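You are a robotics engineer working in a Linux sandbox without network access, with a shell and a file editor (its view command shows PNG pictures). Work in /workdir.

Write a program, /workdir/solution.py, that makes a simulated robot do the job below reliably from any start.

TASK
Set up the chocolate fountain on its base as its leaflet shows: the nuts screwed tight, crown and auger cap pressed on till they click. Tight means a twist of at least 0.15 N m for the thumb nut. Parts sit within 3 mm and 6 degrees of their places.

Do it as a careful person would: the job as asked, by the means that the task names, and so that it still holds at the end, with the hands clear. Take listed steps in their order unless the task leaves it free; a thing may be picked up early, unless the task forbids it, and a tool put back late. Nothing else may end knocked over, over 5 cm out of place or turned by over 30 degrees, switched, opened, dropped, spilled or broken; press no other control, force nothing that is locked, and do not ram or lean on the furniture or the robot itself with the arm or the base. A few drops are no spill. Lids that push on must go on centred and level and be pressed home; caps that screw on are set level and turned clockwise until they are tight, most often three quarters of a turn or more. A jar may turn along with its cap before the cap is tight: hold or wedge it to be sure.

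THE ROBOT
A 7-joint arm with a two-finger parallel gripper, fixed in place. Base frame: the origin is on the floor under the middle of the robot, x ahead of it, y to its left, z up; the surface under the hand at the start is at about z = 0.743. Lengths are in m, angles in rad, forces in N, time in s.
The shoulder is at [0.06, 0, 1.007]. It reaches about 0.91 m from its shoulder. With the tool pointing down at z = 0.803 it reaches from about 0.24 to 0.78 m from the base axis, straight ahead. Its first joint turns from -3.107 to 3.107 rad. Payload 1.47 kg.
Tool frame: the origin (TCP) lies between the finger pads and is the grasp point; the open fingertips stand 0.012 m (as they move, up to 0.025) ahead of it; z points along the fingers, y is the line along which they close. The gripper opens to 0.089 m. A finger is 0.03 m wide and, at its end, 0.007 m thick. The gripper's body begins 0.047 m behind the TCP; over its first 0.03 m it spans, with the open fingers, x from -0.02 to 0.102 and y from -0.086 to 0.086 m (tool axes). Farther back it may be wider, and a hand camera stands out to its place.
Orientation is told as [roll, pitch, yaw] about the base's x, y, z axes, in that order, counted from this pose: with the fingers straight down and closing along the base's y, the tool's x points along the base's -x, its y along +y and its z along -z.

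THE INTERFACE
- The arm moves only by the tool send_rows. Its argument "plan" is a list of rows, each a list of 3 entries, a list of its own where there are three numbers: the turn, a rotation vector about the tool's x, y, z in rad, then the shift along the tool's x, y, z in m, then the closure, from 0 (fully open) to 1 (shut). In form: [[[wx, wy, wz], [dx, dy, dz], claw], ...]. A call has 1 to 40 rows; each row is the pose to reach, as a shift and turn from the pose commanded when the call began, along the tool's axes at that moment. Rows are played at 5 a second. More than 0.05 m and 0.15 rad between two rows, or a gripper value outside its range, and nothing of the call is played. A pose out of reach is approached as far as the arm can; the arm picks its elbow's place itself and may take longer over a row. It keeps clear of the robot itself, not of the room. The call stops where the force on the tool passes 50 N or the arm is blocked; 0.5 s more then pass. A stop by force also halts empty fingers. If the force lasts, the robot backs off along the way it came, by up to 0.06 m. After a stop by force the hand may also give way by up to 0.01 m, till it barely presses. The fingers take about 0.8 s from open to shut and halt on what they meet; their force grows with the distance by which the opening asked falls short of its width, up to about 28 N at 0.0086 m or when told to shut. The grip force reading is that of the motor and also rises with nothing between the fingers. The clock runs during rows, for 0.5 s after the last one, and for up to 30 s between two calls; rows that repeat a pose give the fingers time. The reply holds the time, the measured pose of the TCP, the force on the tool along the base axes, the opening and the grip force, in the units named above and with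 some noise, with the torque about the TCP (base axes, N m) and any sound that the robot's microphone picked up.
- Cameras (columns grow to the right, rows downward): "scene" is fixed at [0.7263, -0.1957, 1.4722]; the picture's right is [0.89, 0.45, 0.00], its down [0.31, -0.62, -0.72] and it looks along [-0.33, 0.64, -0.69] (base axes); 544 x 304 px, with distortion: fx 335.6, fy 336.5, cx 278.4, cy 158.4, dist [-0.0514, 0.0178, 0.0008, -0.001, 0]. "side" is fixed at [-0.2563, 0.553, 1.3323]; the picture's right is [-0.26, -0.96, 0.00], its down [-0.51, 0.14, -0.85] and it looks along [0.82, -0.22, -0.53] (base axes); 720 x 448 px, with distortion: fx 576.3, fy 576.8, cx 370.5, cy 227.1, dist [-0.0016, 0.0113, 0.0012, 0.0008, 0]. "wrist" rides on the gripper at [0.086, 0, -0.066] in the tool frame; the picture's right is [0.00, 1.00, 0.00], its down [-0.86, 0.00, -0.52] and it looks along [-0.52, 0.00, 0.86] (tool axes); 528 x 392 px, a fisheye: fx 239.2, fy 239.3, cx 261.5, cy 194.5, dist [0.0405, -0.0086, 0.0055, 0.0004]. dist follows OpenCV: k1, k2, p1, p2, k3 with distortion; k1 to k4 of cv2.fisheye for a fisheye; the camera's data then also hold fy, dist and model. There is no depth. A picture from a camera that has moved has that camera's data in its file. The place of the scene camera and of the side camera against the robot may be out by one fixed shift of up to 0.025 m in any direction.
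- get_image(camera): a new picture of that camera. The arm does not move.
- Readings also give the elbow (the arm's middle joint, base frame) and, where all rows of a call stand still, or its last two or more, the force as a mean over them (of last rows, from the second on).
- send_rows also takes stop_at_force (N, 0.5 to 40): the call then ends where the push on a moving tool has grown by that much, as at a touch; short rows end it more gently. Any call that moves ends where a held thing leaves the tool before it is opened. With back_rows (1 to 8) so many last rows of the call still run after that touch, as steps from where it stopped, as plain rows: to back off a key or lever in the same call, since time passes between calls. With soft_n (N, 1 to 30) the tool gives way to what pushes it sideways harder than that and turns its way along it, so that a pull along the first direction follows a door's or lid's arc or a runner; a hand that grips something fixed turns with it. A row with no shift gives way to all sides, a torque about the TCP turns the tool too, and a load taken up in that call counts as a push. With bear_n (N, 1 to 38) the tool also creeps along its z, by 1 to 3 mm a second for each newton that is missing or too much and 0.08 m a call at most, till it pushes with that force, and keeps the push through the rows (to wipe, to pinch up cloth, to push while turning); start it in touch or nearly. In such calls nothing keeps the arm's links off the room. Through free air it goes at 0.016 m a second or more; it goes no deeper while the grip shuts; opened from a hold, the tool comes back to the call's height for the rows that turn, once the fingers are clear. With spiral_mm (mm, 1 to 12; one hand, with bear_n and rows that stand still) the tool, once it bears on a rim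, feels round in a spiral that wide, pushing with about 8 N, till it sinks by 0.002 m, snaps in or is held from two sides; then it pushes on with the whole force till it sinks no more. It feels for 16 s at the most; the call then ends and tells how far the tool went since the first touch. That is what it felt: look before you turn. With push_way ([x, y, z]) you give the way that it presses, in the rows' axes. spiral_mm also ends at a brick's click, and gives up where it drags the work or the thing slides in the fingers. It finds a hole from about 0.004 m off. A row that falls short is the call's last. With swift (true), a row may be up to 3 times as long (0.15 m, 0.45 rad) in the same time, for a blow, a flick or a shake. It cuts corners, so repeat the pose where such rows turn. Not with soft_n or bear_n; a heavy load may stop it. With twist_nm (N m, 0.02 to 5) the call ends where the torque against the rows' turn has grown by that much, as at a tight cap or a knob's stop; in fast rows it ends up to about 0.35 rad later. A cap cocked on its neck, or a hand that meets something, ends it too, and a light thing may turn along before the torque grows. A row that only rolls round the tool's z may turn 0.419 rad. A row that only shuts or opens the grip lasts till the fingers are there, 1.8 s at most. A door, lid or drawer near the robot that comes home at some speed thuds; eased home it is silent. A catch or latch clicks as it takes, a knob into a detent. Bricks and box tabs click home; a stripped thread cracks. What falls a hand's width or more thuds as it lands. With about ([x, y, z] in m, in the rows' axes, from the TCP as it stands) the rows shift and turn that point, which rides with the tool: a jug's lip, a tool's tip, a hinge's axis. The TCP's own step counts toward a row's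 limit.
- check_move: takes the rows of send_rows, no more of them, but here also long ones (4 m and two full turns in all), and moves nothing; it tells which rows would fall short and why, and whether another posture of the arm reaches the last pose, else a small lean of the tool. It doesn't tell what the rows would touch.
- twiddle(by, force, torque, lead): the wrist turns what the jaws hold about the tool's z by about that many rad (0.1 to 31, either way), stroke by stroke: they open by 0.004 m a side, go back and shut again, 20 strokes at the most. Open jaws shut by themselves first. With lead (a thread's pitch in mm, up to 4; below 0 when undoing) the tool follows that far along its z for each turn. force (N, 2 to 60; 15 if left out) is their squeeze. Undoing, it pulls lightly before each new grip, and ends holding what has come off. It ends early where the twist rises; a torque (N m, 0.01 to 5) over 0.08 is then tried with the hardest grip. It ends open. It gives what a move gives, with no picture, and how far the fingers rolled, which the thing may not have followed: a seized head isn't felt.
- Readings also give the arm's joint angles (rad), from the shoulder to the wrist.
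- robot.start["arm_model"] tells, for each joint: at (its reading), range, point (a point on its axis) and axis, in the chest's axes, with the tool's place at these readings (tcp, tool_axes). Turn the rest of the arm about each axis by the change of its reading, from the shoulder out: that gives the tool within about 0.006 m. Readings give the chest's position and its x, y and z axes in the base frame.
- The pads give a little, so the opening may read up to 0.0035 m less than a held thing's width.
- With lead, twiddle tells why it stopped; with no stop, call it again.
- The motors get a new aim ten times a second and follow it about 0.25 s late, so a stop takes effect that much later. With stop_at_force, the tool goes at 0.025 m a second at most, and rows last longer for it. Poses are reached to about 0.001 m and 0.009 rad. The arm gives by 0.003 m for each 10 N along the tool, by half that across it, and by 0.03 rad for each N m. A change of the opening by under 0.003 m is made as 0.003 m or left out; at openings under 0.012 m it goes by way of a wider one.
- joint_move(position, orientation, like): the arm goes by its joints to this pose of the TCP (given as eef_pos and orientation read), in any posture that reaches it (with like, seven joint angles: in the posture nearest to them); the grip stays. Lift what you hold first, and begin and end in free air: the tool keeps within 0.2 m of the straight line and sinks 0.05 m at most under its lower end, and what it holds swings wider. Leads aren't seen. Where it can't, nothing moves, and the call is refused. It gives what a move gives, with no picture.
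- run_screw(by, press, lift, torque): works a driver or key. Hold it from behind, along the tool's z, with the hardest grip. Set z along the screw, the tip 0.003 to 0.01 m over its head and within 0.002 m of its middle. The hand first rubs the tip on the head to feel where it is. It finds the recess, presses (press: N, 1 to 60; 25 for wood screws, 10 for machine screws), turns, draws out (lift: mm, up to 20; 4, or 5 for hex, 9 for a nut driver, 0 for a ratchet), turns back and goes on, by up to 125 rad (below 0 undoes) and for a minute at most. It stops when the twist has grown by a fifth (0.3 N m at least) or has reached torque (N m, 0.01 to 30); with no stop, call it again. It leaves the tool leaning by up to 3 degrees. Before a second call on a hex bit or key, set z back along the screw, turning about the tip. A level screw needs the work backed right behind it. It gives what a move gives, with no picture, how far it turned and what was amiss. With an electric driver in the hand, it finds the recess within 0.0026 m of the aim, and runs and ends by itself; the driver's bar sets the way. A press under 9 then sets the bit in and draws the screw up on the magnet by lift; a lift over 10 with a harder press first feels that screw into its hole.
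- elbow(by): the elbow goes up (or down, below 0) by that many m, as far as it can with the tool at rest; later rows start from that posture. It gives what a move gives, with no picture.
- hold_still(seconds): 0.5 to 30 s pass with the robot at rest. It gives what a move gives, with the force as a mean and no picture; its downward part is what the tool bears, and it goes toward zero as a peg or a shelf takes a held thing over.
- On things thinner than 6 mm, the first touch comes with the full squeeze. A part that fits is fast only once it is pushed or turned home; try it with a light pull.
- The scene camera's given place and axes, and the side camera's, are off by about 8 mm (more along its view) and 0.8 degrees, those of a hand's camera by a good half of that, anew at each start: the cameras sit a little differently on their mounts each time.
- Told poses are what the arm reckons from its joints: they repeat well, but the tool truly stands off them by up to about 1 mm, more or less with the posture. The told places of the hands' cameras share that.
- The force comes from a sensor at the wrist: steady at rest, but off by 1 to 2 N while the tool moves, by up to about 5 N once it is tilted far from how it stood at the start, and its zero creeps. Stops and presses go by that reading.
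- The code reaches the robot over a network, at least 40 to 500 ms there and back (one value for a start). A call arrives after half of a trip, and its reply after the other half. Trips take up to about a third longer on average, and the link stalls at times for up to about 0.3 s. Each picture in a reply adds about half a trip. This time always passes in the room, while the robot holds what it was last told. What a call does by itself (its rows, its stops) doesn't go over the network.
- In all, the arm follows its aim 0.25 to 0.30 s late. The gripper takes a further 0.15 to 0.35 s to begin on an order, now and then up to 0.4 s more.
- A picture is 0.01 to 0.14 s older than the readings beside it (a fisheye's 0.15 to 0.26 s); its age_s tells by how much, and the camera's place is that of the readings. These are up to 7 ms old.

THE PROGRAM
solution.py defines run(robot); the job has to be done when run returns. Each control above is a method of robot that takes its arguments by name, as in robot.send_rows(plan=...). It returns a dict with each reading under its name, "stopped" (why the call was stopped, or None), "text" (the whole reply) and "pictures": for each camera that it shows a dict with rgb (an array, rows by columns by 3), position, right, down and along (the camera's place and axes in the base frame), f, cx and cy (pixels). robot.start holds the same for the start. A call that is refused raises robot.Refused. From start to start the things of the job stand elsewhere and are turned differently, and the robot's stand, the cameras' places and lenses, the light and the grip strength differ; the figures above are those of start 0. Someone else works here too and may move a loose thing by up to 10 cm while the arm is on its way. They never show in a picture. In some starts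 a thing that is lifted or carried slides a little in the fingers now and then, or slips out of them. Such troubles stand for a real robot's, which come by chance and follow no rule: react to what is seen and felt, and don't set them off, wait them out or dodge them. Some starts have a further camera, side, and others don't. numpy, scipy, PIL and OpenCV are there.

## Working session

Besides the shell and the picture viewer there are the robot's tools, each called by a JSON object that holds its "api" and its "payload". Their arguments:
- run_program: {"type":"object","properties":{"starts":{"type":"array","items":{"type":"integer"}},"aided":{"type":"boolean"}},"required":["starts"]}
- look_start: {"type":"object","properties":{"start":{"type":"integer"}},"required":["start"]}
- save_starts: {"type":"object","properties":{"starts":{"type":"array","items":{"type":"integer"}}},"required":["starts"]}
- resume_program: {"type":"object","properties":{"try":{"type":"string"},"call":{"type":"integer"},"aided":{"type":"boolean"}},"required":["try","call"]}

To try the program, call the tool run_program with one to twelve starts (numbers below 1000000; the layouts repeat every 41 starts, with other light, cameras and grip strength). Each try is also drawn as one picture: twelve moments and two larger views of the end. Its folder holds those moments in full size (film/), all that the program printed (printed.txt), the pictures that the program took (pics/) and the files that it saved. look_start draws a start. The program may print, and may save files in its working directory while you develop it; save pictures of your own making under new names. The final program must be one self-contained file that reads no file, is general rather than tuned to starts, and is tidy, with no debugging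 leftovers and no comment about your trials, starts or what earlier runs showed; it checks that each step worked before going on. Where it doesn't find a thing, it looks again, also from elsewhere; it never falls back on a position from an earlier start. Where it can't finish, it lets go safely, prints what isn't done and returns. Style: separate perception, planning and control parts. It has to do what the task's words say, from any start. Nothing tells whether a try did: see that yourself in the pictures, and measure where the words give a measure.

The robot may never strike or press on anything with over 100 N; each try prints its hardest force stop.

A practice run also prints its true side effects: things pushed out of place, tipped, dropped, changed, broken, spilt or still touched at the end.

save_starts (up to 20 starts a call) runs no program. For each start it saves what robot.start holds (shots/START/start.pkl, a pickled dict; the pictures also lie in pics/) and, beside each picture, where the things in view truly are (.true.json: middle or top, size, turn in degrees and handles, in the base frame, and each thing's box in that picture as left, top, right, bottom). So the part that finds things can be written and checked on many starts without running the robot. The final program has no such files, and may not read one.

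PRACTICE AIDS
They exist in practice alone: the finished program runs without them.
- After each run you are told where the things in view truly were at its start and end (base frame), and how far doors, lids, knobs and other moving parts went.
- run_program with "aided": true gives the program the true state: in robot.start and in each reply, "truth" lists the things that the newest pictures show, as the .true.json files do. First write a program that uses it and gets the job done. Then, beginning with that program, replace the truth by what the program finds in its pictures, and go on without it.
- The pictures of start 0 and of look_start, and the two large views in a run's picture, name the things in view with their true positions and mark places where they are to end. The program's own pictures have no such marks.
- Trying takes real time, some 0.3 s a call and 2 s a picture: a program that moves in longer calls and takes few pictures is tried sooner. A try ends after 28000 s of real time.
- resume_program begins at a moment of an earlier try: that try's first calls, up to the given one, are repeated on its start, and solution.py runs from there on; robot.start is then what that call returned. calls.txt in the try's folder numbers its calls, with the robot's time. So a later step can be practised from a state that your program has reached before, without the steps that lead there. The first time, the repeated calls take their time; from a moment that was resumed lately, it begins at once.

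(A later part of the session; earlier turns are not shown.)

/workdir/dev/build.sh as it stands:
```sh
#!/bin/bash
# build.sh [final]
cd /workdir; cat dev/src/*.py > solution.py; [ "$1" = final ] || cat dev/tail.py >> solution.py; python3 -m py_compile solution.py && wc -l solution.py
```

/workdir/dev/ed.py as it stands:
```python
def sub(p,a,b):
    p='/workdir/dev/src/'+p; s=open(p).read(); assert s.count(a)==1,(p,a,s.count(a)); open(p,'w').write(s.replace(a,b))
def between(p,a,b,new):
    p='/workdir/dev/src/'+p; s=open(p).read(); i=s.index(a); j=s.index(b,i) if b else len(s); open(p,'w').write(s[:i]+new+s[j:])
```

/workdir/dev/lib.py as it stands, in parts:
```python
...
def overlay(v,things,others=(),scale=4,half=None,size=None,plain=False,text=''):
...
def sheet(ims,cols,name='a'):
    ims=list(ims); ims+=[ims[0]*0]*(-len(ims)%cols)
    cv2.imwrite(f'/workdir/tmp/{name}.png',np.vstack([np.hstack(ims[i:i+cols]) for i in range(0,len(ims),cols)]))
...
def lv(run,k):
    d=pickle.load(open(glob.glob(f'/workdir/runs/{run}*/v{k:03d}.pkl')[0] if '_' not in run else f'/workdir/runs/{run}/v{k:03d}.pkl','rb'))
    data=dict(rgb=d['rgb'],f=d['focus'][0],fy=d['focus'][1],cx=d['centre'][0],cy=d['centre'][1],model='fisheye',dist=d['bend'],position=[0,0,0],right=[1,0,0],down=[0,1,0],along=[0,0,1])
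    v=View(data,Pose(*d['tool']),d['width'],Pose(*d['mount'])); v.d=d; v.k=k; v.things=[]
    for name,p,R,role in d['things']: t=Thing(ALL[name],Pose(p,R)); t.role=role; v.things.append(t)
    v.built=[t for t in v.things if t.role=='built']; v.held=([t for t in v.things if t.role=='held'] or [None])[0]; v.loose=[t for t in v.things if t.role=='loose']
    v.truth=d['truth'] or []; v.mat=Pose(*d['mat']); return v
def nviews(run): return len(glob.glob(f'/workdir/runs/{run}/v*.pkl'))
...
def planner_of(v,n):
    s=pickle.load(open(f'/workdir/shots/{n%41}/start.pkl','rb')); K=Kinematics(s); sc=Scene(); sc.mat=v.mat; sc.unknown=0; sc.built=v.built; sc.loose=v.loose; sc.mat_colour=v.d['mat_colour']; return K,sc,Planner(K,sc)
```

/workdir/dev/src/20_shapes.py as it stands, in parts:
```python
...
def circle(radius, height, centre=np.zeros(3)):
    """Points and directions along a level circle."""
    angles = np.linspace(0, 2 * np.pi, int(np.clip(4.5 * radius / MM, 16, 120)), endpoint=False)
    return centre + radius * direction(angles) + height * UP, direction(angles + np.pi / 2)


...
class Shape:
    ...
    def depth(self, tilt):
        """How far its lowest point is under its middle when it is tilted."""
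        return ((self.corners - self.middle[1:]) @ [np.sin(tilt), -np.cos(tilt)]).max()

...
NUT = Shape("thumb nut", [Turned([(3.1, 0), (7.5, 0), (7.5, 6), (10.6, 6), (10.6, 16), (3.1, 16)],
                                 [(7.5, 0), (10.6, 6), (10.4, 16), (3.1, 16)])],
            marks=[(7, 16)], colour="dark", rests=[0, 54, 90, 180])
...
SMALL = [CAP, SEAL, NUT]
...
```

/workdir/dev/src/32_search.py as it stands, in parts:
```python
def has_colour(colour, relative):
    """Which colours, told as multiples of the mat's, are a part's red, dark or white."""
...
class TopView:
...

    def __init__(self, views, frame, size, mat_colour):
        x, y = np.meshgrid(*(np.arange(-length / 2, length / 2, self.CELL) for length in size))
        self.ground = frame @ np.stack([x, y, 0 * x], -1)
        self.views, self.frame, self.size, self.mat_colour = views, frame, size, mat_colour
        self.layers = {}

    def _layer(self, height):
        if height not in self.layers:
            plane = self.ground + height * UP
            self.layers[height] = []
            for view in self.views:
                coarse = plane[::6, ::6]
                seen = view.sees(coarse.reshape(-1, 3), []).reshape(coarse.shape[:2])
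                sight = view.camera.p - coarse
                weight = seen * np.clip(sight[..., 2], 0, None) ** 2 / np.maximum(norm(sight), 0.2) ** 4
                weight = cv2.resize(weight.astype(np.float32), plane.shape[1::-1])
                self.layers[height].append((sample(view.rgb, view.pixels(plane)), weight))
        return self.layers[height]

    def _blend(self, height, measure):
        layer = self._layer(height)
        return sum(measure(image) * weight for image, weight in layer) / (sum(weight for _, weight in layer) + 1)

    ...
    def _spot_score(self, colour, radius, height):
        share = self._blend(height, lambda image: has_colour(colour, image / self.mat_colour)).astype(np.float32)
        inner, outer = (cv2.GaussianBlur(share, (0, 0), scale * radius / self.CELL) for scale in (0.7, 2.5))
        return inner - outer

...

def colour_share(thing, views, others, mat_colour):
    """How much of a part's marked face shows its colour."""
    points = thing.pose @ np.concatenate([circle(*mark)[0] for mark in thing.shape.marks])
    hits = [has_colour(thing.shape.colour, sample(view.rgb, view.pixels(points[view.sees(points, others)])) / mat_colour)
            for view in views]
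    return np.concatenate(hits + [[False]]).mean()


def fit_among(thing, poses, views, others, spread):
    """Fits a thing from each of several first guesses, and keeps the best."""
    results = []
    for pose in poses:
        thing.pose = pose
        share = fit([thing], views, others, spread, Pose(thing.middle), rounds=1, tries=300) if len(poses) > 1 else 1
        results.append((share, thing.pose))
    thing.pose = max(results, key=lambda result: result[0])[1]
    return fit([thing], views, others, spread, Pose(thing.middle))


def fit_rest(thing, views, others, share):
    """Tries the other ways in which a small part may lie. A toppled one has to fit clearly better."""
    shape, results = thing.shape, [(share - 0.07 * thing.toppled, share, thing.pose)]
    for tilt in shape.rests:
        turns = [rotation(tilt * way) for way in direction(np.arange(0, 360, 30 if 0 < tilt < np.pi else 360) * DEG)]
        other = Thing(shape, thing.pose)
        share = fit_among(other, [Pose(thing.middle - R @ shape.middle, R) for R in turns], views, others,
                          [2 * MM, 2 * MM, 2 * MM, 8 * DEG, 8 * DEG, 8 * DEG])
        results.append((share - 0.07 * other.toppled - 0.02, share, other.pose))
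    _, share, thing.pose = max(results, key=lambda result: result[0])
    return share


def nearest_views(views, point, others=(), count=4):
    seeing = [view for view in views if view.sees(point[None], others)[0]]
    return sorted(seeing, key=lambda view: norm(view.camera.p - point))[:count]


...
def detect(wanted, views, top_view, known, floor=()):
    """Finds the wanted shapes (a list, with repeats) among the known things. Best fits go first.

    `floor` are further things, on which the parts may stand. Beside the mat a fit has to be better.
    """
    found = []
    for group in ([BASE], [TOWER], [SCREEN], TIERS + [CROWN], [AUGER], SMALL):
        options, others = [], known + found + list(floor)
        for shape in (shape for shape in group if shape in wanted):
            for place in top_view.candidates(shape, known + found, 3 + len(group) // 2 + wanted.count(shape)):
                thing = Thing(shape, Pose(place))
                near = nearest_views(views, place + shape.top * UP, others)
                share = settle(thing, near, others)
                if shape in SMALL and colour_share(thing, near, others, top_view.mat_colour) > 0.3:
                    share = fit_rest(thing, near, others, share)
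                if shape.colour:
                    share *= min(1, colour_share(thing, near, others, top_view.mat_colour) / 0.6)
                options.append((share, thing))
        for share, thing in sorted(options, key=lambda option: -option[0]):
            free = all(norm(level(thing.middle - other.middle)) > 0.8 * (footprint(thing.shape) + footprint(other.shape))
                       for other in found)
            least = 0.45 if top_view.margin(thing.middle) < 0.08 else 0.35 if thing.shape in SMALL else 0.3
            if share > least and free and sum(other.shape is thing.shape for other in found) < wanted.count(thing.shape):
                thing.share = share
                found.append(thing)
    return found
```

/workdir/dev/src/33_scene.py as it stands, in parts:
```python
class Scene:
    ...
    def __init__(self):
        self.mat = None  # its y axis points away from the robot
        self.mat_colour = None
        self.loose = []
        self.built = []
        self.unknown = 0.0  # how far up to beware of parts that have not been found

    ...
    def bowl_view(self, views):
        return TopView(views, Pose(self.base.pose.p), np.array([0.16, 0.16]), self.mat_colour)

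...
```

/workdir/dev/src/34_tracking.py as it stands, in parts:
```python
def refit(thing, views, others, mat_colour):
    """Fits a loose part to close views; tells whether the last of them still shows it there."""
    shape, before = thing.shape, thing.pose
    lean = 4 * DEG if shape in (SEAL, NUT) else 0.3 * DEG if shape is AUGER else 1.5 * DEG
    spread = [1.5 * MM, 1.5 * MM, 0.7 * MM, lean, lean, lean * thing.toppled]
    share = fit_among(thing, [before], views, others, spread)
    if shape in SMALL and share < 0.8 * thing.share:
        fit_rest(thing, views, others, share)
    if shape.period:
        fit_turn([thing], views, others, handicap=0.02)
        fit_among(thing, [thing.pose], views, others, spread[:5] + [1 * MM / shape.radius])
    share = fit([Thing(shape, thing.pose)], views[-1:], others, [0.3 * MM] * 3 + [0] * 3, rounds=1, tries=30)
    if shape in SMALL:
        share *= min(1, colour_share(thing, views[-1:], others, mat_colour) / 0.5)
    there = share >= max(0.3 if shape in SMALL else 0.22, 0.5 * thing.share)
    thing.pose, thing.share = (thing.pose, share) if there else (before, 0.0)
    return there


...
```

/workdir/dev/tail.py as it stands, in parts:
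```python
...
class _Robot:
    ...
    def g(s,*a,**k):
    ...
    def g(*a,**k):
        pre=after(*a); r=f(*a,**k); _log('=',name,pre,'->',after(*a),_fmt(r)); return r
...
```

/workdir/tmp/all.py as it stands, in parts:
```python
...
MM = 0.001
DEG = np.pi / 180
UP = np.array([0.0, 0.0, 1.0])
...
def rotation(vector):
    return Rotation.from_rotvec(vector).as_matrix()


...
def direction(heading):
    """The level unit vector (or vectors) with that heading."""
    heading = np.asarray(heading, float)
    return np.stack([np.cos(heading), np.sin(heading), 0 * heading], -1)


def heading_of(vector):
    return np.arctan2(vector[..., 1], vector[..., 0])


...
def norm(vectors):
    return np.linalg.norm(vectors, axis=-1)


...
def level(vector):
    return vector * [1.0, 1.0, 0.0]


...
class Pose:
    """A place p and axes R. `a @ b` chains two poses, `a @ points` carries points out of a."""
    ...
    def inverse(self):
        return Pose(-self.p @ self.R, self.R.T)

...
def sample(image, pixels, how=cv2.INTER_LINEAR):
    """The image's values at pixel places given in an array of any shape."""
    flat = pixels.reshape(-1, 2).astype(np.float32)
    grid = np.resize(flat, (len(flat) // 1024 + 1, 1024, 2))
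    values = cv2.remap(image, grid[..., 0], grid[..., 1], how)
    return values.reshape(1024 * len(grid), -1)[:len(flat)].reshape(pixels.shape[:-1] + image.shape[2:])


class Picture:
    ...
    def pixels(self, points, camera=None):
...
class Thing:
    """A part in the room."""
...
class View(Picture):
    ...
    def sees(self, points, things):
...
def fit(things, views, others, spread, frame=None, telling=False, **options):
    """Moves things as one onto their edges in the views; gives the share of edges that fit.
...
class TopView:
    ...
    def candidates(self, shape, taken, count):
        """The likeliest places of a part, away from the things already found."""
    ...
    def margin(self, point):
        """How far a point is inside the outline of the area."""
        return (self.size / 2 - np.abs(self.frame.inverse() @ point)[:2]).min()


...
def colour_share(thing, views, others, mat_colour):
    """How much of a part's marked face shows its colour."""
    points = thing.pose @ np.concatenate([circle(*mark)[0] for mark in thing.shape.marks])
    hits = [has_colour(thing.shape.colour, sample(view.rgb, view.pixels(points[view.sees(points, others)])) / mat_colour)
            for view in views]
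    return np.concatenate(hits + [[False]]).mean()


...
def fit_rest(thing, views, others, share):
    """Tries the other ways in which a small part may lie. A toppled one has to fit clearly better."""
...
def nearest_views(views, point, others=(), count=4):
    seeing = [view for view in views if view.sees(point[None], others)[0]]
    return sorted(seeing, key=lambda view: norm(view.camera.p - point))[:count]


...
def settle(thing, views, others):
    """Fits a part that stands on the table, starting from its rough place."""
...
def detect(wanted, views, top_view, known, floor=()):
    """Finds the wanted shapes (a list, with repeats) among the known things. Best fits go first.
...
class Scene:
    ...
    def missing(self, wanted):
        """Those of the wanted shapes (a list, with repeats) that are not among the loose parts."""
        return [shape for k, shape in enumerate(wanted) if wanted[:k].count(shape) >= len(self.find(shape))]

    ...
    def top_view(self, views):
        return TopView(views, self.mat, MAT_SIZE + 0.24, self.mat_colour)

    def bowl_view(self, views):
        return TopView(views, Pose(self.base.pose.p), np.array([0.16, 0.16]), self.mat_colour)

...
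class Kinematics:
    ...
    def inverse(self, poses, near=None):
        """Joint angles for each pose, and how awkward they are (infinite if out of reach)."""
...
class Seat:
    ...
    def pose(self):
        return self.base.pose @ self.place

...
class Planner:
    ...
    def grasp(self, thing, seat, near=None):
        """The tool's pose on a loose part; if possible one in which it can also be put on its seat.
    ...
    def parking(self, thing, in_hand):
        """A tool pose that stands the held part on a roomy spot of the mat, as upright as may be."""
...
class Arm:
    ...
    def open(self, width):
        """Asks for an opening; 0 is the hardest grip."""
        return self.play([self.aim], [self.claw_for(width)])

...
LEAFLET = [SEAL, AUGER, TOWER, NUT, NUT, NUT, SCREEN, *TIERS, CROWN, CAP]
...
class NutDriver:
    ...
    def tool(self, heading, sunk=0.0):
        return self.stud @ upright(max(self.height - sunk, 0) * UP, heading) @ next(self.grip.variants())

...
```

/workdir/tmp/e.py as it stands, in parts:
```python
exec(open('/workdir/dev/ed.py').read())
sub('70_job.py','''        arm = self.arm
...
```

```bash
cd /workdir; grep -h "< survey" runs/026_start*/log.txt | sed -E 's/  */ /g' | grep -o "<base[^>]*>" | head -20 | tr '\n' ' '; echo; cat > dev/t34.py <<'EOF'
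exec(open('/workdir/dev/lib.py').read())
run=sys.argv[1]; ks=list(map(int,sys.argv[2:])); V=[lv(run,k) for k in ks]; n=int(run.split('start')[1])
v=lv(run,ks[-1]+1); K,sc,P=planner_of(v,n)
for u in V: u.camera=u.tool@Pose(*v.d['mount'])
wanted=LEAFLET[len(sc.built)-1:]
t0=time.time(); sc.loose=detect(wanted,V,sc.top_view(V),sc.built)
fallen=[s for s in sc.missing(wanted) if s in SMALL]; print('missing',[s.name for s in sc.missing(wanted)])
sc.loose+=detect(fallen,V,sc.bowl_view(V),sc.built[1:],[sc.base])
print(time.time()-t0)
for t in sc.loose:
    if t.shape in SMALL: print(t.shape.name,t.middle*1e3,'tilt %.0f'%(t.pose.tilt/DEG),'s %.2f'%t.share)
T={(t['name'],tuple(t['centre'])):t for u in V for t in u.truth}
for t in T.values():
    if t['name'] in('thumb nut','shaft seal','auger cap'): print('  true',t['name'],np.array(t['centre'])*1e3,t['tilt'])
for t in sc.loose:
    if t.toppled:
        try: g=P.grasp(t,None); ih=g.inverse()@t.pose; pk=P.parking(t,ih); print('grasp',g.p,'lean',np.arccos(-g.R[2,2])/DEG,'-> tilt after',(pk@ih).tilt/DEG)
        except Trouble as e: print(e)
EOF
(python3 dev/t34.py 026_start20 0 1 2 3 4 5 > tmp/o1.txt 2>&1 & python3 dev/t34.py 026_start20 44 45 46 47 48 49 > tmp/o2.txt 2>&1; wait); cat tmp/o1.txt tmp/o2.txt | head -50
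```

```text
<base [536.2 449.4 814.6] t0.0 y43.3 s0.68> <base [609.8 391.4 815.1] t0.0 y43.1 s0.62> <base [647.7 349.5 814.4] t0.0 y45.4 s0.52> <base [636. 330.7 814.7] t0.0 y-13.0 s0.52> <base [635.4 331.5 814.1] t0.0 y41.6 s0.52> <base [635.4 331.5 814.1] t0.0 y41.6 s0.52> <base [635.5 331.7 814.1] t0.0 y37.6 s0.52> <base [505.7 427.1 815.9] t0.0 y16.5 s0.40> <base [505.4 427.7 815.5] t0.0 y16.3 s0.40> <base [551.9 -95.4 815.7] t0.0 y-2.7 s0.65> <base [552.1 -96. 815.6] t0.0 y-2.9 s0.65> <base [552.2 -95.3 815.2] t0.0 y-3.0 s0.65> <base [552.3 -95.7 815.3] t0.0 y-3.0 s0.65> <base [551.9 -95.9 815.7] t0.0 y-2.8 s0.65> <base [551.9 -95.6 815.6] t0.0 y-2.9 s0.65> <base [552.2 -95.7 815.6] t0.0 y-3.0 s0.65> <base [ 550. -216.7 816.2] t0.0 y0.2 s0.48> <base [ 550.1 -216.9 815.9] t0.0 y0.0 s0.48> <base [ 549. -106.9 815. ] t0.0 y-0.2 s0.58> <base [ 548.7 -106.9 815. ] t0.0 y0.4 s0.58> 
missing []
30.94876790046692
shaft seal [390.11  -1.4  748.49] tilt 2 s 0.84
thumb nut [ 411.07 -194.36  751.85] tilt 2 s 0.83
auger cap [ 440.88 -363.69  757.92] tilt 1 s 0.77
thumb nut [383.66 -67.24 751.16] tilt 2 s 0.73
thumb nut [771.92 -20.48 746.  ] tilt 54 s 0.54
  true shaft seal [390.  -2. 748.] 0
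  true thumb nut [ 411. -194.  751.] 0
  true thumb nut [ 274. -163.  750.] 51
  true thumb nut [384. -67. 751.] 0
  true auger cap [ 441. -364.  757.] 0
grasp [ 0.76 -0.02  0.77] lean 15.000000000000018 -> tilt after 4.3236958057030135
missing ['thumb nut']
27.4119975566864
auger cap [ 440.81 -364.37  757.35] tilt 1 s 0.77
  true shaft seal [553. -95. 820.] 0
  true thumb nut [601. -97. 827.] 0
  true thumb nut [528. -50. 846.] 68
  true thumb nut [ 526. -136.  827.] 0
  true auger cap [ 441. -364.  757.] 0
  true thumb nut [560. -39. 823.] 180
```

```bash
cd /workdir; cat > dev/t35.py <<'EOF'
exec(open('/workdir/dev/lib.py').read())
run=sys.argv[1]; mode=sys.argv[2]; ks=list(map(int,sys.argv[3:])); V=[lv(run,k) for k in ks]; n=int(run.split('start')[1])
v=lv(run,ks[-1]+1); K,sc,P=planner_of(v,n)
for u in V: u.camera=u.tool@Pose(*v.d['mount'])
top=sc.top_view(V) if mode=='mat' else sc.bowl_view(V)
known=sc.built+[t for t in v.loose if t.shape not in SMALL] if mode=='mat' else sc.built[1:]
others=known+([sc.base] if mode!='mat' else [])
ims=[]
for place in top.candidates(NUT,known,8):
    th=Thing(NUT,Pose(place)); near=nearest_views(V,place+NUT.top*UP,others)
    s=settle(th,near,others); c=colour_share(th,near,others,top.mat_colour); s2=fit_rest(th,near,others,s); c2=colour_share(th,near,others,top.mat_colour)
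    print(place*1e3,len(near),'s %.2f c %.2f -> s %.2f c %.2f tilt %.0f'%(s,c,s2,c2,th.pose.tilt/DEG),th.middle*1e3,'margin %.3f'%top.margin(th.middle))
    if near: ims.append(overlay(near[0],[th],others,half=22,size=180,text='%.2f'%s2))
T={(t['name'],tuple(t['centre'])):t for u in V for t in u.truth}
for t in T.values():
    if t['name']=='thumb nut' and t['tilt']>30:
        th=Thing(NUT,Pose(np.array(t['centre'])-NUT.middle))
        for u in nearest_views(V,th.middle)[:4]: ims.append(overlay(u,[th],half=22,size=180,plain=True,text='true v%d'%u.k))
sheet(ims,6,mode)
EOF
(python3 dev/t35.py 026_start20 mat 0 1 2 3 4 5 > tmp/o1.txt 2>&1 & python3 dev/t35.py 026_start20 bowl 44 45 46 47 48 49 > tmp/o2.txt 2>&1; wait); cat tmp/o1.txt tmp/o2.txt | head -50
```

```text
[ 411.25 -193.75  743.  ] 4 s 0.83 c 0.99 -> s 0.83 c 0.99 tilt 2 [ 411.07 -194.36  751.85] margin 0.241
[385.  -67.5 743. ] 4 s 0.73 c 0.99 -> s 0.73 c 0.99 tilt 2 [383.66 -67.24 751.16] margin 0.214
[ 276.25 -161.25  743.  ] 4 s 0.54 c 0.90 -> s 0.54 c 0.90 tilt 21 [ 272.97 -162.79  749.25] margin 0.103
[ 333.75 -456.25  743.  ] 2 s 0.16 c 0.89 -> s 0.41 c 0.16 tilt 120 [ 333.47 -458.4   751.24] margin 0.057
[768.75 -20.   743.  ] 4 s 0.31 c 0.88 -> s 0.54 c 0.89 tilt 54 [771.92 -20.48 746.  ] margin 0.018
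[ 407.5  -453.75  743.  ] 2 s 0.18 c 0.75 -> s 0.41 c 0.81 tilt 60 [ 411.06 -451.55  749.87] margin 0.063
[781.25  63.75 743.  ] 3 s 0.30 c 0.65 -> s 0.50 c 0.16 tilt 56 [772.6   59.21 745.52] margin 0.017
[ 328.75 -467.5   743.  ] 2 s 0.19 c 0.86 -> s 0.38 c 0.00 tilt 120 [ 326.34 -459.48  749.77] margin 0.056
[ 587.22 -175.32  815.19] 1 s 0.37 c 0.88 -> s 0.37 c 0.88 tilt 1 [ 588.09 -176.4   823.53] margin -0.001
[ 494.72 -152.82  815.19] 3 s 0.21 c 0.98 -> s 0.35 c 0.70 tilt 81 [ 496.35 -152.04  821.31] margin 0.023
[472.22 -66.57 815.19] 4 s 0.14 c 0.75 -> s 0.14 c 0.75 tilt 12 [472.71 -66.14 823.15] margin 0.000
[584.72 -84.07 815.19] 1 s 0.24 c 0.75 -> s 0.24 c 0.75 tilt 6 [586.02 -86.   823.69] margin 0.046
[ 594.72 -165.32  815.19] 4 s 0.12 c 0.53 -> s 0.29 c 0.60 tilt 71 [ 594.06 -165.75  822.08] margin 0.010
[ 485.97 -144.07  815.19] 4 s 0.12 c 0.72 -> s 0.23 c 0.43 tilt 79 [ 487.08 -142.8   824.45] margin 0.015
[588.47 -16.57 815.19] 2 s 0.06 c 0.00 -> s 0.23 c 0.00 tilt 63 [588.19 -15.78 824.39] margin 0.000
[597.22 -26.57 815.19] 3 s 0.11 c 0.50 -> s 0.29 c 0.31 tilt 75 [599.6  -30.12 823.97] margin 0.015
```

View /workdir/tmp/mat.png

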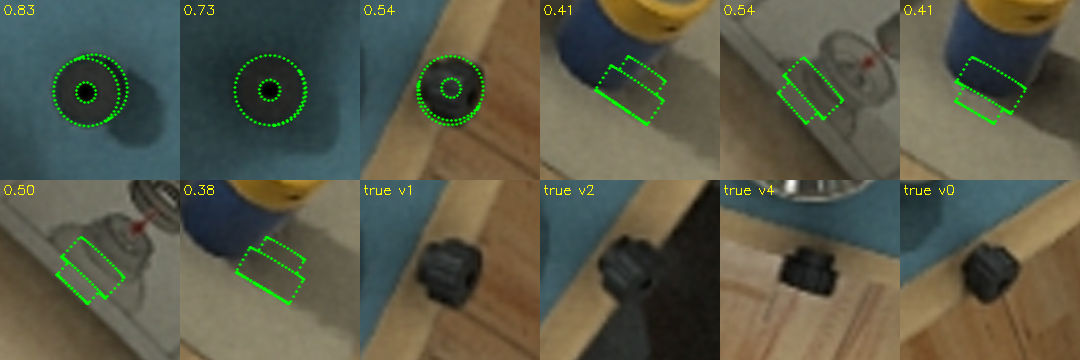

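View /workdir/tmp/bowl.png

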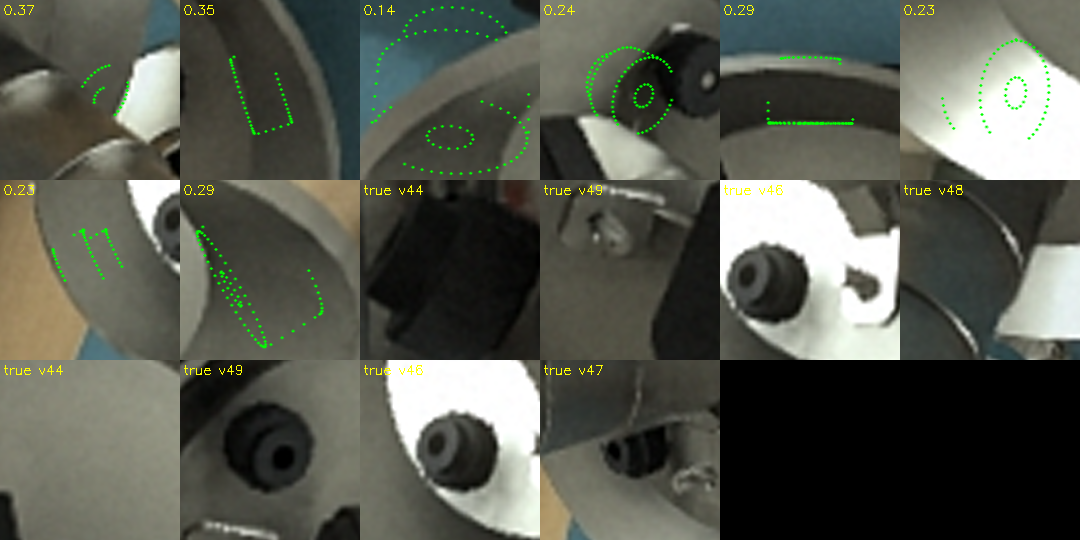

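```bash
cd /workdir; cat > dev/t36.py <<'EOF'
exec(open('/workdir/dev/lib.py').read())
# colours of true nuts relative to the mat
for s in (0,1,2,3,4,5,7,8,10,20):
    run=f'026_start{s}'; out=[]; ring=[]
    mc=lv(run,8).d['mat_colour']
    v8=lv(run,7); nuts=[t for t in v8.loose if t.shape is NUT and t.share>=0 and t.pose.tilt<25*DEG]
    for k in range(nviews(run)):
        v=lv(run,k)
        if k>=6: nuts=[t for t in v.things if t.shape is NUT]
        if k>45: break
        for t in nuts:
            P=t.pose@circle(7*MM,16*MM)[0]; seen=v.sees(P,[x for x in (v.things or v8.things) if x.shape is not NUT])
            if seen.mean()>.9 and norm(v.camera.p-t.pose.p)<.4: out.append(np.median(sample(v.rgb,v.pixels(P))/mc,0))
    out=np.array(out); print(s,mc,len(out),'g pct',np.percentile(out[:,1],[5,50,90,97,100]),'r/g',np.percentile(out[:,0]/out[:,1],[3,50,97]),'b/g',np.percentile(out[:,2]/out[:,1],[3,50,97]))
EOF
python3 dev/t36.py; cat > dev/t37.py <<'EOF'
exec(open('/workdir/dev/lib.py').read())
run='026_start20'; V=[lv(run,k) for k in range(6)]; v=lv(run,6)
for u in V: u.camera=u.tool@Pose(*v.d['mount'])
mid=np.array([.274,-.163,.750]); near=nearest_views(V,mid); res=[]
for tilt in (30,42,54,70,90,110,130,150):
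  for h in range(0,360,30):
    R=rotation(tilt*DEG*direction(h*DEG)); th=Thing(NUT,Pose(mid-R@NUT.middle,R))
    s=fit([th],near,[],[2*MM]*3+[8*DEG]*3,Pose(mid),rounds=2,tries=300); res.append((s,tilt,h,th))
res.sort(key=lambda r:-r[0]); ims=[]
for s,t,h,th in res[:8]: print('%.2f'%s,t,h,'->',th.middle*1e3,th.pose.tilt/DEG,heading_of(th.pose.axis)/DEG)
for s,t,h,th in res[:2]:
    ims+=[overlay(u,[th],half=16,size=240,text='%.2f'%s) for u in near]
ims+=[overlay(u,[th],half=16,size=240,plain=True) for u in near]
sheet(ims,4)
EOF
python3 dev/t37.py
```

```text
0 [54. 82. 91.] 43 g pct [0.31 0.5  0.89 1.14 1.82] r/g [1.3  1.38 1.49] b/g [0.81 0.9  0.93]
1 [55. 76. 80.] 56 g pct [0.34 0.47 0.71 1.25 2.36] r/g [1.27 1.41 1.51] b/g [0.79 0.9  0.97]
2 [ 71.  97. 103.] 39 g pct [0.29 0.38 0.71 1.02 1.25] r/g [1.29 1.37 1.43] b/g [0.8  0.88 0.91]
3 [ 89.  124.  131.5] 42 g pct [0.4  0.47 0.71 0.8  0.87] r/g [1.24 1.34 1.37] b/g [0.88 0.9  0.91]
4 [48. 75. 86.] 61 g pct [0.28 0.44 0.69 0.88 1.25] r/g [1.21 1.35 1.42] b/g [0.87 0.9  0.94]
5 [54. 75. 78.] 58 g pct [0.28 0.5  0.8  0.87 0.93] r/g [1.15 1.37 1.46] b/g [0.77 0.88 0.91]
7 [59. 85. 94.] 31 g pct [0.34 0.41 0.51 0.56 0.56] r/g [1.26 1.33 1.39] b/g [0.85 0.88 0.91]
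8 [ 77. 107. 115.] 41 g pct [0.34 0.54 0.74 0.94 1.39] r/g [1.27 1.39 1.63] b/g [0.81 0.89 0.93]
10 [ 68.  95. 100.] 57 g pct [0.23 0.46 0.65 1.31 2.65] r/g [1.25 1.4  1.5 ] b/g [0.78 0.88 0.93]
20 [63. 91. 98.] 55 g pct [0.23 0.43 0.7  0.85 0.89] r/g [1.02 1.37 1.5 ] b/g [0.76 0.88 0.98]
0.58 54 270 -> [ 274.24 -162.77  750.91] 51.787724397158875 178.29652310361615
0.57 42 270 -> [ 274.21 -162.8   750.75] 51.30626105158065 178.4833393320297
0.57 70 270 -> [ 274.21 -162.8   750.91] 53.260783993935696 177.86187771344714
0.56 30 270 -> [ 274.06 -162.71  751.42] 47.489222930154746 177.65795464752898
0.55 30 120 -> [ 272.2  -163.47  748.66] 27.35288951983514 26.370317794865496
0.55 30 90 -> [ 272.3 -162.8  749.1] 27.398385214126616 10.97810793353525
0.53 30 60 -> [ 272.12 -162.56  748.6 ] 27.846575968656182 -14.658161736022931
0.53 42 90 -> [ 271.62 -162.9   749.04] 33.77377593503705 -1.3751669483293545
```

View /workdir/tmp/a.png

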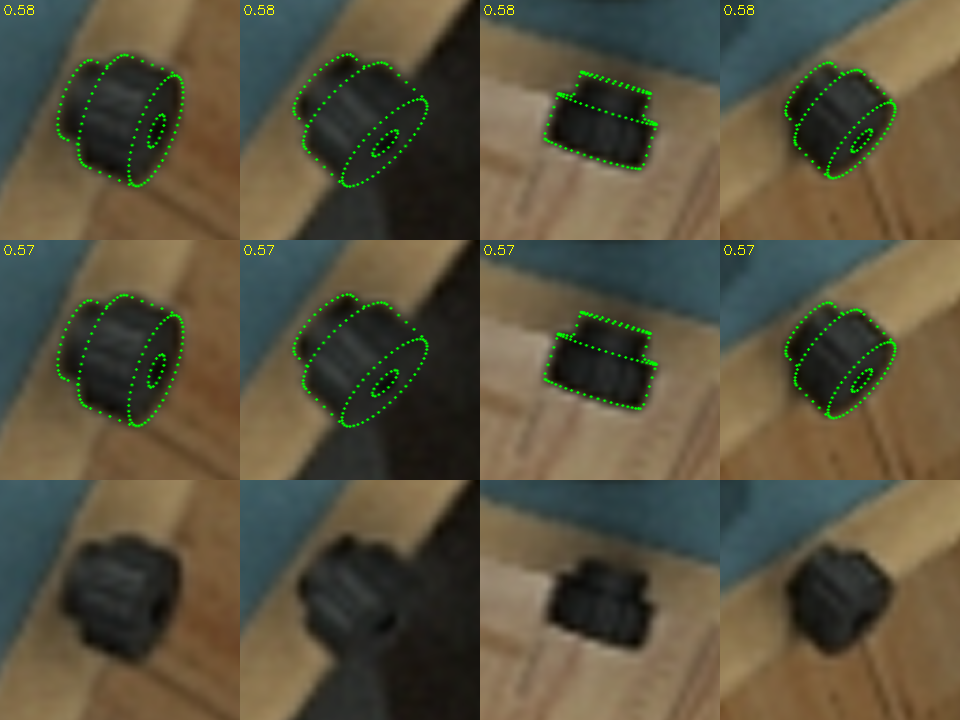

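```bash
cd /workdir; python3 - <<'EOF'
exec(open('dev/ed.py').read())
between('32_search.py','def colour_share(','def fit_among','''def colour_share(thing, views, others, mat_colour):
    """How much of a part's marked face shows its colour. A dark one must be darker than what is round it."""
    points = thing.pose @ np.concatenate([circle(*mark)[0] for mark in thing.shape.marks])
    hits = [[False]]
    for view in views:
        colours = sample(view.rgb, view.pixels(points[view.sees(points, others)]))
        hits.append(has_colour(thing.shape.colour, colours / mat_colour))
        if thing.shape.colour == "dark":
            halo = sample(view.rgb, view.pixels(Pose(thing.middle, view.camera.R) @ circle(0.02, 0)[0]))
            hits[-1] &= colours[:, 1] < 0.8 * np.percentile(halo[:, 1], 60)
    return np.concatenate(hits).mean()


''')
between('32_search.py','def fit_rest(','def nearest_views','''def fit_rest(thing, views, others, share):
    """Tries the other ways in which a small part may lie. A tilted one has to fit clearly better."""
    def merit(share, pose):
        return share - 0.07 * min(pose.tilt / (20 * DEG), 1), share, pose

    shape, results = thing.shape, [merit(share, thing.pose)]
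    for tilt in shape.rests:
        turns = [rotation(tilt * way) for way in direction(np.arange(0, 360, 30 if 0 < tilt < np.pi else 360) * DEG)]
        other = Thing(shape, thing.pose)
        share = fit_among(other, [Pose(thing.middle - R @ shape.middle, R) for R in turns], views, others,
                          [2 * MM, 2 * MM, 2 * MM, 8 * DEG, 8 * DEG, 8 * DEG])
        results.append(merit(share, other.pose))
    _, share, thing.pose = max(results, key=lambda result: result[0])
    return share


''')
sub('32_search.py','''    def __init__(self, views, frame, size, mat_colour):''','''    def __init__(self, views, frame, size, mat_colour, hiding=()):''')
sub('32_search.py','''        self.layers = {}
''','''        self.hiding, self.layers = hiding, {}
''')
sub('32_search.py','view.sees(coarse.reshape(-1, 3), [])','view.sees(coarse.reshape(-1, 3), self.hiding)')
sub('32_search.py','''        share = self._blend(height, lambda image: has_colour(colour, image / self.mat_colour)).astype(np.float32)
''','''        def measure(image):
            relative = image / self.mat_colour
            darkness = np.clip(1.5 - 1.3 * relative[..., 1], 0, 1) if colour == "dark" else 1
            return has_colour(colour, relative) * darkness

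        share = self._blend(height, measure).astype(np.float32)
''')
sub('33_scene.py','np.array([0.16, 0.16]), self.mat_colour)','np.array([0.15, 0.15]), self.mat_colour, self.built)')
sub('34_tracking.py','''    if shape in SMALL and share < 0.8 * thing.share:''','''    if shape in SMALL and (share < 0.8 * thing.share or thing.pose.tilt > 8 * DEG):''')
sub('34_tracking.py','share *= min(1, colour_share(thing, views[-1:], others, mat_colour) / 0.5)','share *= min(1, 0.6 + colour_share(thing, views[-1:], others, mat_colour))')
EOF
(python3 dev/t35.py 026_start20 mat 0 1 2 3 4 5 > tmp/o1.txt 2>&1 & python3 dev/t35.py 026_start20 bowl 44 45 46 47 48 49 > tmp/o2.txt 2>&1; wait); cat tmp/o1.txt tmp/o2.txt | head -50; grep -n -B12 "fingers did not close" runs/026_start20/log.txt | grep "view\|refit" | sed 's/  */ /g' | cut -c1-200 | head
```

```text
[385.  -67.5 743. ] 4 s 0.73 c 0.99 -> s 0.73 c 0.99 tilt 2 [383.67 -67.23 751.17] margin 0.214
[ 411.25 -193.75  743.  ] 4 s 0.83 c 0.99 -> s 0.83 c 0.99 tilt 2 [ 411.07 -194.36  751.85] margin 0.241
[ 276.25 -161.25  743.  ] 4 s 0.54 c 0.90 -> s 0.58 c 0.54 tilt 52 [ 274.25 -162.78  750.94] margin 0.104
[ 407.5  -453.75  743.  ] 2 s 0.18 c 0.75 -> s 0.41 c 0.81 tilt 60 [ 411.06 -451.55  749.87] margin 0.063
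[ 341.25 -453.75  743.  ] 2 s 0.13 c 0.73 -> s 0.24 c 0.25 tilt 52 [ 346.54 -459.65  753.2 ] margin 0.055
[ 402.5 -465.   743. ] 2 s 0.21 c 0.75 -> s 0.22 c 0.76 tilt 2 [ 402.36 -460.61  750.85] margin 0.054
[ 333.75 -463.75  743.  ] 2 s 0.19 c 0.59 -> s 0.45 c 0.00 tilt 120 [ 334.98 -459.    749.96] margin 0.056
[ 788.75 -122.5   743.  ] 4 s 0.30 c 0.23 -> s 0.34 c 0.25 tilt 47 [ 787.13 -124.78  748.6 ] margin 0.003
[587.22 -86.57 815.19] 1 s 0.22 c 0.78 -> s 0.23 c 0.72 tilt 5 [586.5  -86.31 823.47] margin 0.041
[ 589.72 -170.32  815.19] 4 s 0.12 c 0.45 -> s 0.23 c 0.46 tilt 70 [ 591.22 -167.26  821.59] margin 0.003
[553.47 -40.32 815.19] 4 s 0.46 c 0.62 -> s 0.46 c 0.62 tilt 2 [560.32 -39.51 819.58] margin 0.019
[594.72 -21.57 815.19] 3 s 0.13 c 0.55 -> s 0.13 c 0.55 tilt 3 [593.35 -26.56 824.2 ] margin 0.006
[587.22 -99.07 815.19] 1 s 0.28 c 0.88 -> s 0.37 c 0.33 tilt 48 [590.24 -96.14 823.15] margin 0.037
[599.72 -82.82 815.19] 2 s 0.20 c 0.79 -> s 0.33 c 0.91 tilt 6 [598.11 -89.32 827.72] margin 0.029
[525.97 -79.07 815.19] 2 s 0.24 c 0.58 -> s 0.33 c 0.89 tilt 96 [529.25 -80.77 819.84] margin 0.052
[ 528.47 -115.32  815.19] 3 s 0.30 c 0.59 -> s 0.31 c 0.61 tilt 4 [ 532.27 -117.97  823.36] margin 0.052
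479- 291 661.0 view 34
480- 291 661.0 = refit <thumb nut [ 269.8 -163.9 741.4] t15.1 s0.44> -> <thumb nut [ 270.6 -163.1 740.9] t9.5 s0.34> True
```

```bash
cd /workdir; python3 - <<'EOF'
exec(open('dev/ed.py').read())
sub('32_search.py','''def fit_rest(thing, views, others, share):
    """Tries the other ways in which a small part may lie. A tilted one has to fit clearly better."""''','''def fit_rest(thing, views, others, share, floor):
    """Tries the other ways in which a small part may lie on a floor of that height.

    A tilted one has to fit clearly better.
    """''')
sub('32_search.py','''        other = Thing(shape, thing.pose)
        share = fit_among(other, [Pose(thing.middle - R @ shape.middle, R) for R in turns], views, others,''','''        other, middle = Thing(shape, thing.pose), level(thing.middle) + (floor + shape.depth(tilt)) * UP
        share = fit_among(other, [Pose(middle - R @ shape.middle, R) for R in turns], views, others,''')
sub('32_search.py','share = fit_rest(thing, near, others, share)','share = fit_rest(thing, near, others, share, place[2] - 1 * MM)')
sub('34_tracking.py','        fit_rest(thing, views, others, share)','        fit_rest(thing, views, others, share, (before @ shape.middle)[2] - shape.depth(before.tilt))')
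s=open('dev/t35.py').read().replace('fit_rest(th,near,others,s)','fit_rest(th,near,others,s,place[2]-MM)'); open('dev/t35.py','w').write(s)
EOF
cat > dev/t38.py <<'EOF'
exec(open('/workdir/dev/lib.py').read())
run='026_start20'; V=[lv(run,k) for k in (33,34)]; mc=V[0].d['mat_colour']
for R,mid in ((rotation(52*DEG*direction(270*DEG)),[.27425,-.16278,.75094]),(rotation(21*DEG*direction(100*DEG)),[.27297,-.16279,.74925])):
    th=Thing(NUT,Pose(mid-R@NUT.middle,R)); th.share=.52
    for n in (1,2):
        t0=time.time(); r=refit(th,V[:n],[],mc); print(r,th.middle*1e3,th.pose.tilt/DEG,heading_of(th.pose.axis)/DEG,th.share,time.time()-t0)
    K,sc,P=planner_of(V[0],20); sc.loose=[t for t in sc.loose if t.shape is not NUT]+[th]
    g=P.grasp(th,None); ih=g.inverse()@th.pose; pk=P.parking(th,ih); print('grasp',g.p,'lean',np.arccos(-g.R[2,2])/DEG,'h',heading_of(g.R[:,1])/DEG+90,'-> tilt after',(pk@ih).tilt/DEG)
sheet([overlay(u,[th],half=40,size=360) for u in V],2)
EOF
(python3 dev/t38.py > tmp/o1.txt 2>&1; python3 dev/t35.py 026_start20 mat 0 1 2 3 4 5 | head -4 >> tmp/o1.txt 2>&1 & python3 dev/t35.py 026_start20 bowl 44 45 46 47 48 49 > tmp/o2.txt 2>&1; wait); cat tmp/o1.txt tmp/o2.txt | head -50
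```

```text
True [ 274.15 -163.39  750.21] 53.43690694311545 174.9102027247062 0.670412389159731 0.2575054168701172
True [ 274.06 -163.54  750.57] 52.92512528987803 175.28037804441254 0.5822070929442584 0.452695369720459
grasp [ 0.27 -0.16  0.77] lean 14.99999999999997 h 175.28037804441254 -> tilt after 2.925125289877903
True [ 271.67 -163.49  753.89] 37.37377697102838 -118.25033837364666 0.5331095982338552 0.241318941116333
True [ 273.95 -163.73  750.84] 53.00832882660143 175.30826998703353 0.5743131454870781 0.4258534908294678
grasp [ 0.27 -0.16  0.77] lean 14.99999999999997 h 175.30826998703353 -> tilt after 3.0083288266014083
[385.  -67.5 743. ] 4 s 0.73 c 0.99 -> s 0.73 c 0.99 tilt 2 [383.67 -67.25 751.13] margin 0.214
[ 411.25 -193.75  743.  ] 4 s 0.83 c 0.99 -> s 0.83 c 0.99 tilt 2 [ 411.07 -194.36  751.85] margin 0.241
[ 276.25 -161.25  743.  ] 4 s 0.54 c 0.90 -> s 0.57 c 0.55 tilt 52 [ 274.24 -162.79  750.93] margin 0.104
[ 407.5  -453.75  743.  ] 2 s 0.18 c 0.75 -> s 0.42 c 0.81 tilt 60 [ 410.82 -450.94  750.87] margin 0.064
[587.22 -86.57 815.19] 1 s 0.22 c 0.78 -> s 0.23 c 0.72 tilt 5 [586.39 -86.91 822.77] margin 0.041
[ 589.72 -170.32  815.19] 4 s 0.12 c 0.45 -> s 0.32 c 0.50 tilt 71 [ 591.62 -167.28  821.95] margin 0.003
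[553.47 -40.32 815.19] 4 s 0.46 c 0.62 -> s 0.48 c 0.65 tilt 3 [560.48 -39.55 819.26] margin 0.019
[594.72 -21.57 815.19] 3 s 0.13 c 0.55 -> s 0.30 c 0.39 tilt 73 [595.53 -27.06 823.92] margin 0.007
[587.22 -99.07 815.19] 1 s 0.28 c 0.88 -> s 0.29 c 0.88 tilt 5 [587.92 -96.17 822.21] margin 0.039
[599.72 -82.82 815.19] 2 s 0.20 c 0.79 -> s 0.28 c 0.81 tilt 9 [596.16 -89.26 824.99] margin 0.031
[525.97 -79.07 815.19] 2 s 0.24 c 0.58 -> s 0.32 c 0.89 tilt 97 [529.18 -80.74 819.94] margin 0.052
[ 528.47 -115.32  815.19] 3 s 0.30 c 0.59 -> s 0.42 c 0.41 tilt 96 [ 534.82 -113.25  820.45] margin 0.057
```

```bash
cd /workdir; cat > dev/t39.py <<'EOF'
exec(open('/workdir/dev/lib.py').read())
run='026_start20'; V=[lv(run,k) for k in range(44,50)]; v=lv(run,50); mid=np.array([.560,-.039,.823])
near=nearest_views(V,mid+.008*UP,v.built); print([u.k for u in near]); ims=[]
for R,dz in ((rotation([np.pi,0,0]),0),(np.eye(3),-.004)):
    th=Thing(NUT,Pose(mid+dz*UP-R@NUT.middle,R)); s=fit_among(th,[th.pose],near,v.built,[2*MM]*3+[8*DEG]*3); print(s,th.middle,th.pose.tilt/DEG,colour_share(th,near,v.built,v.d['mat_colour']))
    ims+=[overlay(u,[th],v.built,half=22,size=220) for u in near]
sheet(ims,4)
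EOF
python3 dev/t39.py
```

```text
[44, 49, 46, 47]
0.5105058726048731 [ 0.56 -0.04  0.82] 178.5219523894827 0.6
0.4678035514674238 [ 0.56 -0.04  0.82] 2.6960450454028093 0.6434782608695652
```

View /workdir/tmp/a.png

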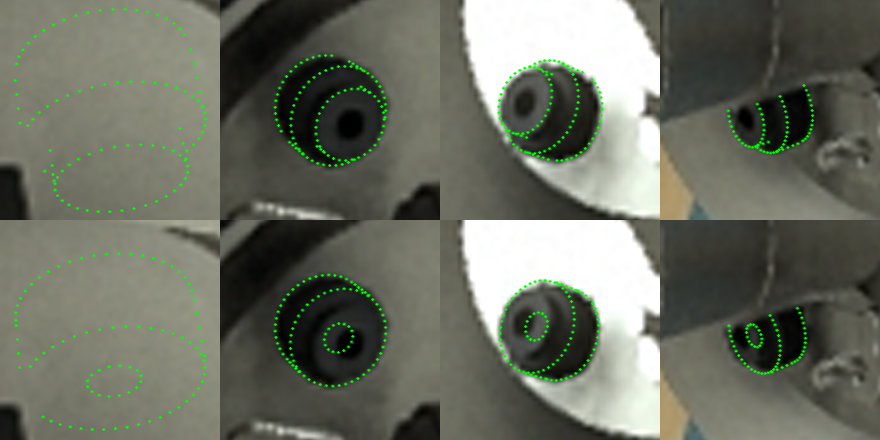

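```bash
cd /workdir; python3 - <<'EOF'
exec(open('dev/ed.py').read())
sub('20_shapes.py','[(7.5, 0), (10.6, 6), (10.4, 16), (3.1, 16)])]','[(3.1, 0), (7.5, 0), (10.6, 6), (10.4, 16), (3.1, 16)])]')
sub('34_tracking.py','''    if shape in SMALL and (share < 0.8 * thing.share or thing.pose.tilt > 8 * DEG):''','''    if shape in SMALL and (share < max(0.8 * thing.share, 0.6) or thing.pose.tilt > 8 * DEG):''')
EOF
(python3 dev/t34.py 026_start20 0 1 2 3 4 5 > tmp/o1.txt 2>&1 & python3 dev/t34.py 026_start20 45 46 47 48 49 > tmp/o2.txt 2>&1; wait); grep -hv true tmp/o1.txt tmp/o2.txt | head -50; (python3 dev/t19.py 9 11 12 13 14 15 16 > tmp/o1.txt 2>&1 & python3 dev/t19.py 17 18 19 21 22 24 28 > tmp/o2.txt 2>&1; wait); cat tmp/o1.txt tmp/o2.txt | cut -c1-260
```

```text
missing []
25.97576642036438
shaft seal [390.05  -1.53 748.46] tilt 1 s 0.84
thumb nut [ 411.05 -194.37  751.84] tilt 2 s 0.82
auger cap [ 440.88 -363.69  757.92] tilt 1 s 0.77
thumb nut [383.72 -67.23 751.18] tilt 1 s 0.73
thumb nut [ 274.24 -162.78  750.96] tilt 52 s 0.54
grasp [ 0.27 -0.16  0.77] lean 15.000000000000018 -> tilt after 1.600635181328035
missing ['thumb nut']
20.077240467071533
auger cap [ 440.82 -364.38  757.47] tilt 1 s 0.79
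thumb nut [560.44 -39.96 823.68] tilt 179 s 0.71
the hand cannot get there
9 7s thumb 20 s84 | thumb 20 s104 | thumb 20 s104
11 10s thumb 20 s88 | thumb 20 s68 | thumb 20 s0 turn70/41 miss2 az108 s24 turn30/34 miss10 az100 s76 back-75/-56 miss38 back-19/-19 miss12
12 7s thumb 20 s100 | thumb 20 s96 | thumb 20 s0 turn70/55 miss4 az100 s44 back-55/-55 miss3
13 8s thumb 20 s104 | thumb 20 s104 | thumb 20 s36 turn0/0 miss15 az-143 s104
14 11s thumb 20 s104 | thumb 20 s104 | thumb 20 s0 turn-70/-55 miss3 az-99 s36 turn-20/-24 miss9 az116 s64 back79/59 miss5 back20/20 miss7
15 9s thumb 20 s100 | thumb 20 s104 | thumb 20 s0 turn50/53 miss3 az88 s72 back-54/-54 miss2
16 9s thumb 20 s92 | thumb 20 s76 | thumb 20 s0 turn70/55 miss29 az-154 s28 turn10/14 miss8 az131 s60 back-69/-51 miss5 back-17/-17 miss7
17 9s thumb 20 s100 | thumb 20 s96 | thumb 20 s0 turn70/55 miss4 az100 s44 back-55/-55 miss3
18 8s thumb 20 s96 | thumb 20 s104 | thumb 20 s24 turn0/0 miss15 az143 s44
19 8s thumb 20 s84 | thumb 20 s104 | thumb 20 s8 turn30/33 miss2 az93 s72 back-34/-34 miss1
21 7s thumb 20 s104 | thumb 20 s64 | thumb 20 s104
22 9s thumb 20 s96 | thumb 20 s104 | thumb 20 s20 turn0/0 miss15 az143 s36 turn0/0 miss4 az-118 s48
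24 7s thumb 20 s100 | thumb 20 s96 | thumb 20 s0 turn70/55 miss4 az100 s44 back-55/-55 miss3
28 9s thumb 20 s92 | thumb 20 s104 | thumb 20 s104
```

```bash
cd /workdir; dev/build.sh; rm -rf dev/src_027; cp -r dev/src dev/src_027
```

```text
2326 solution.py
```

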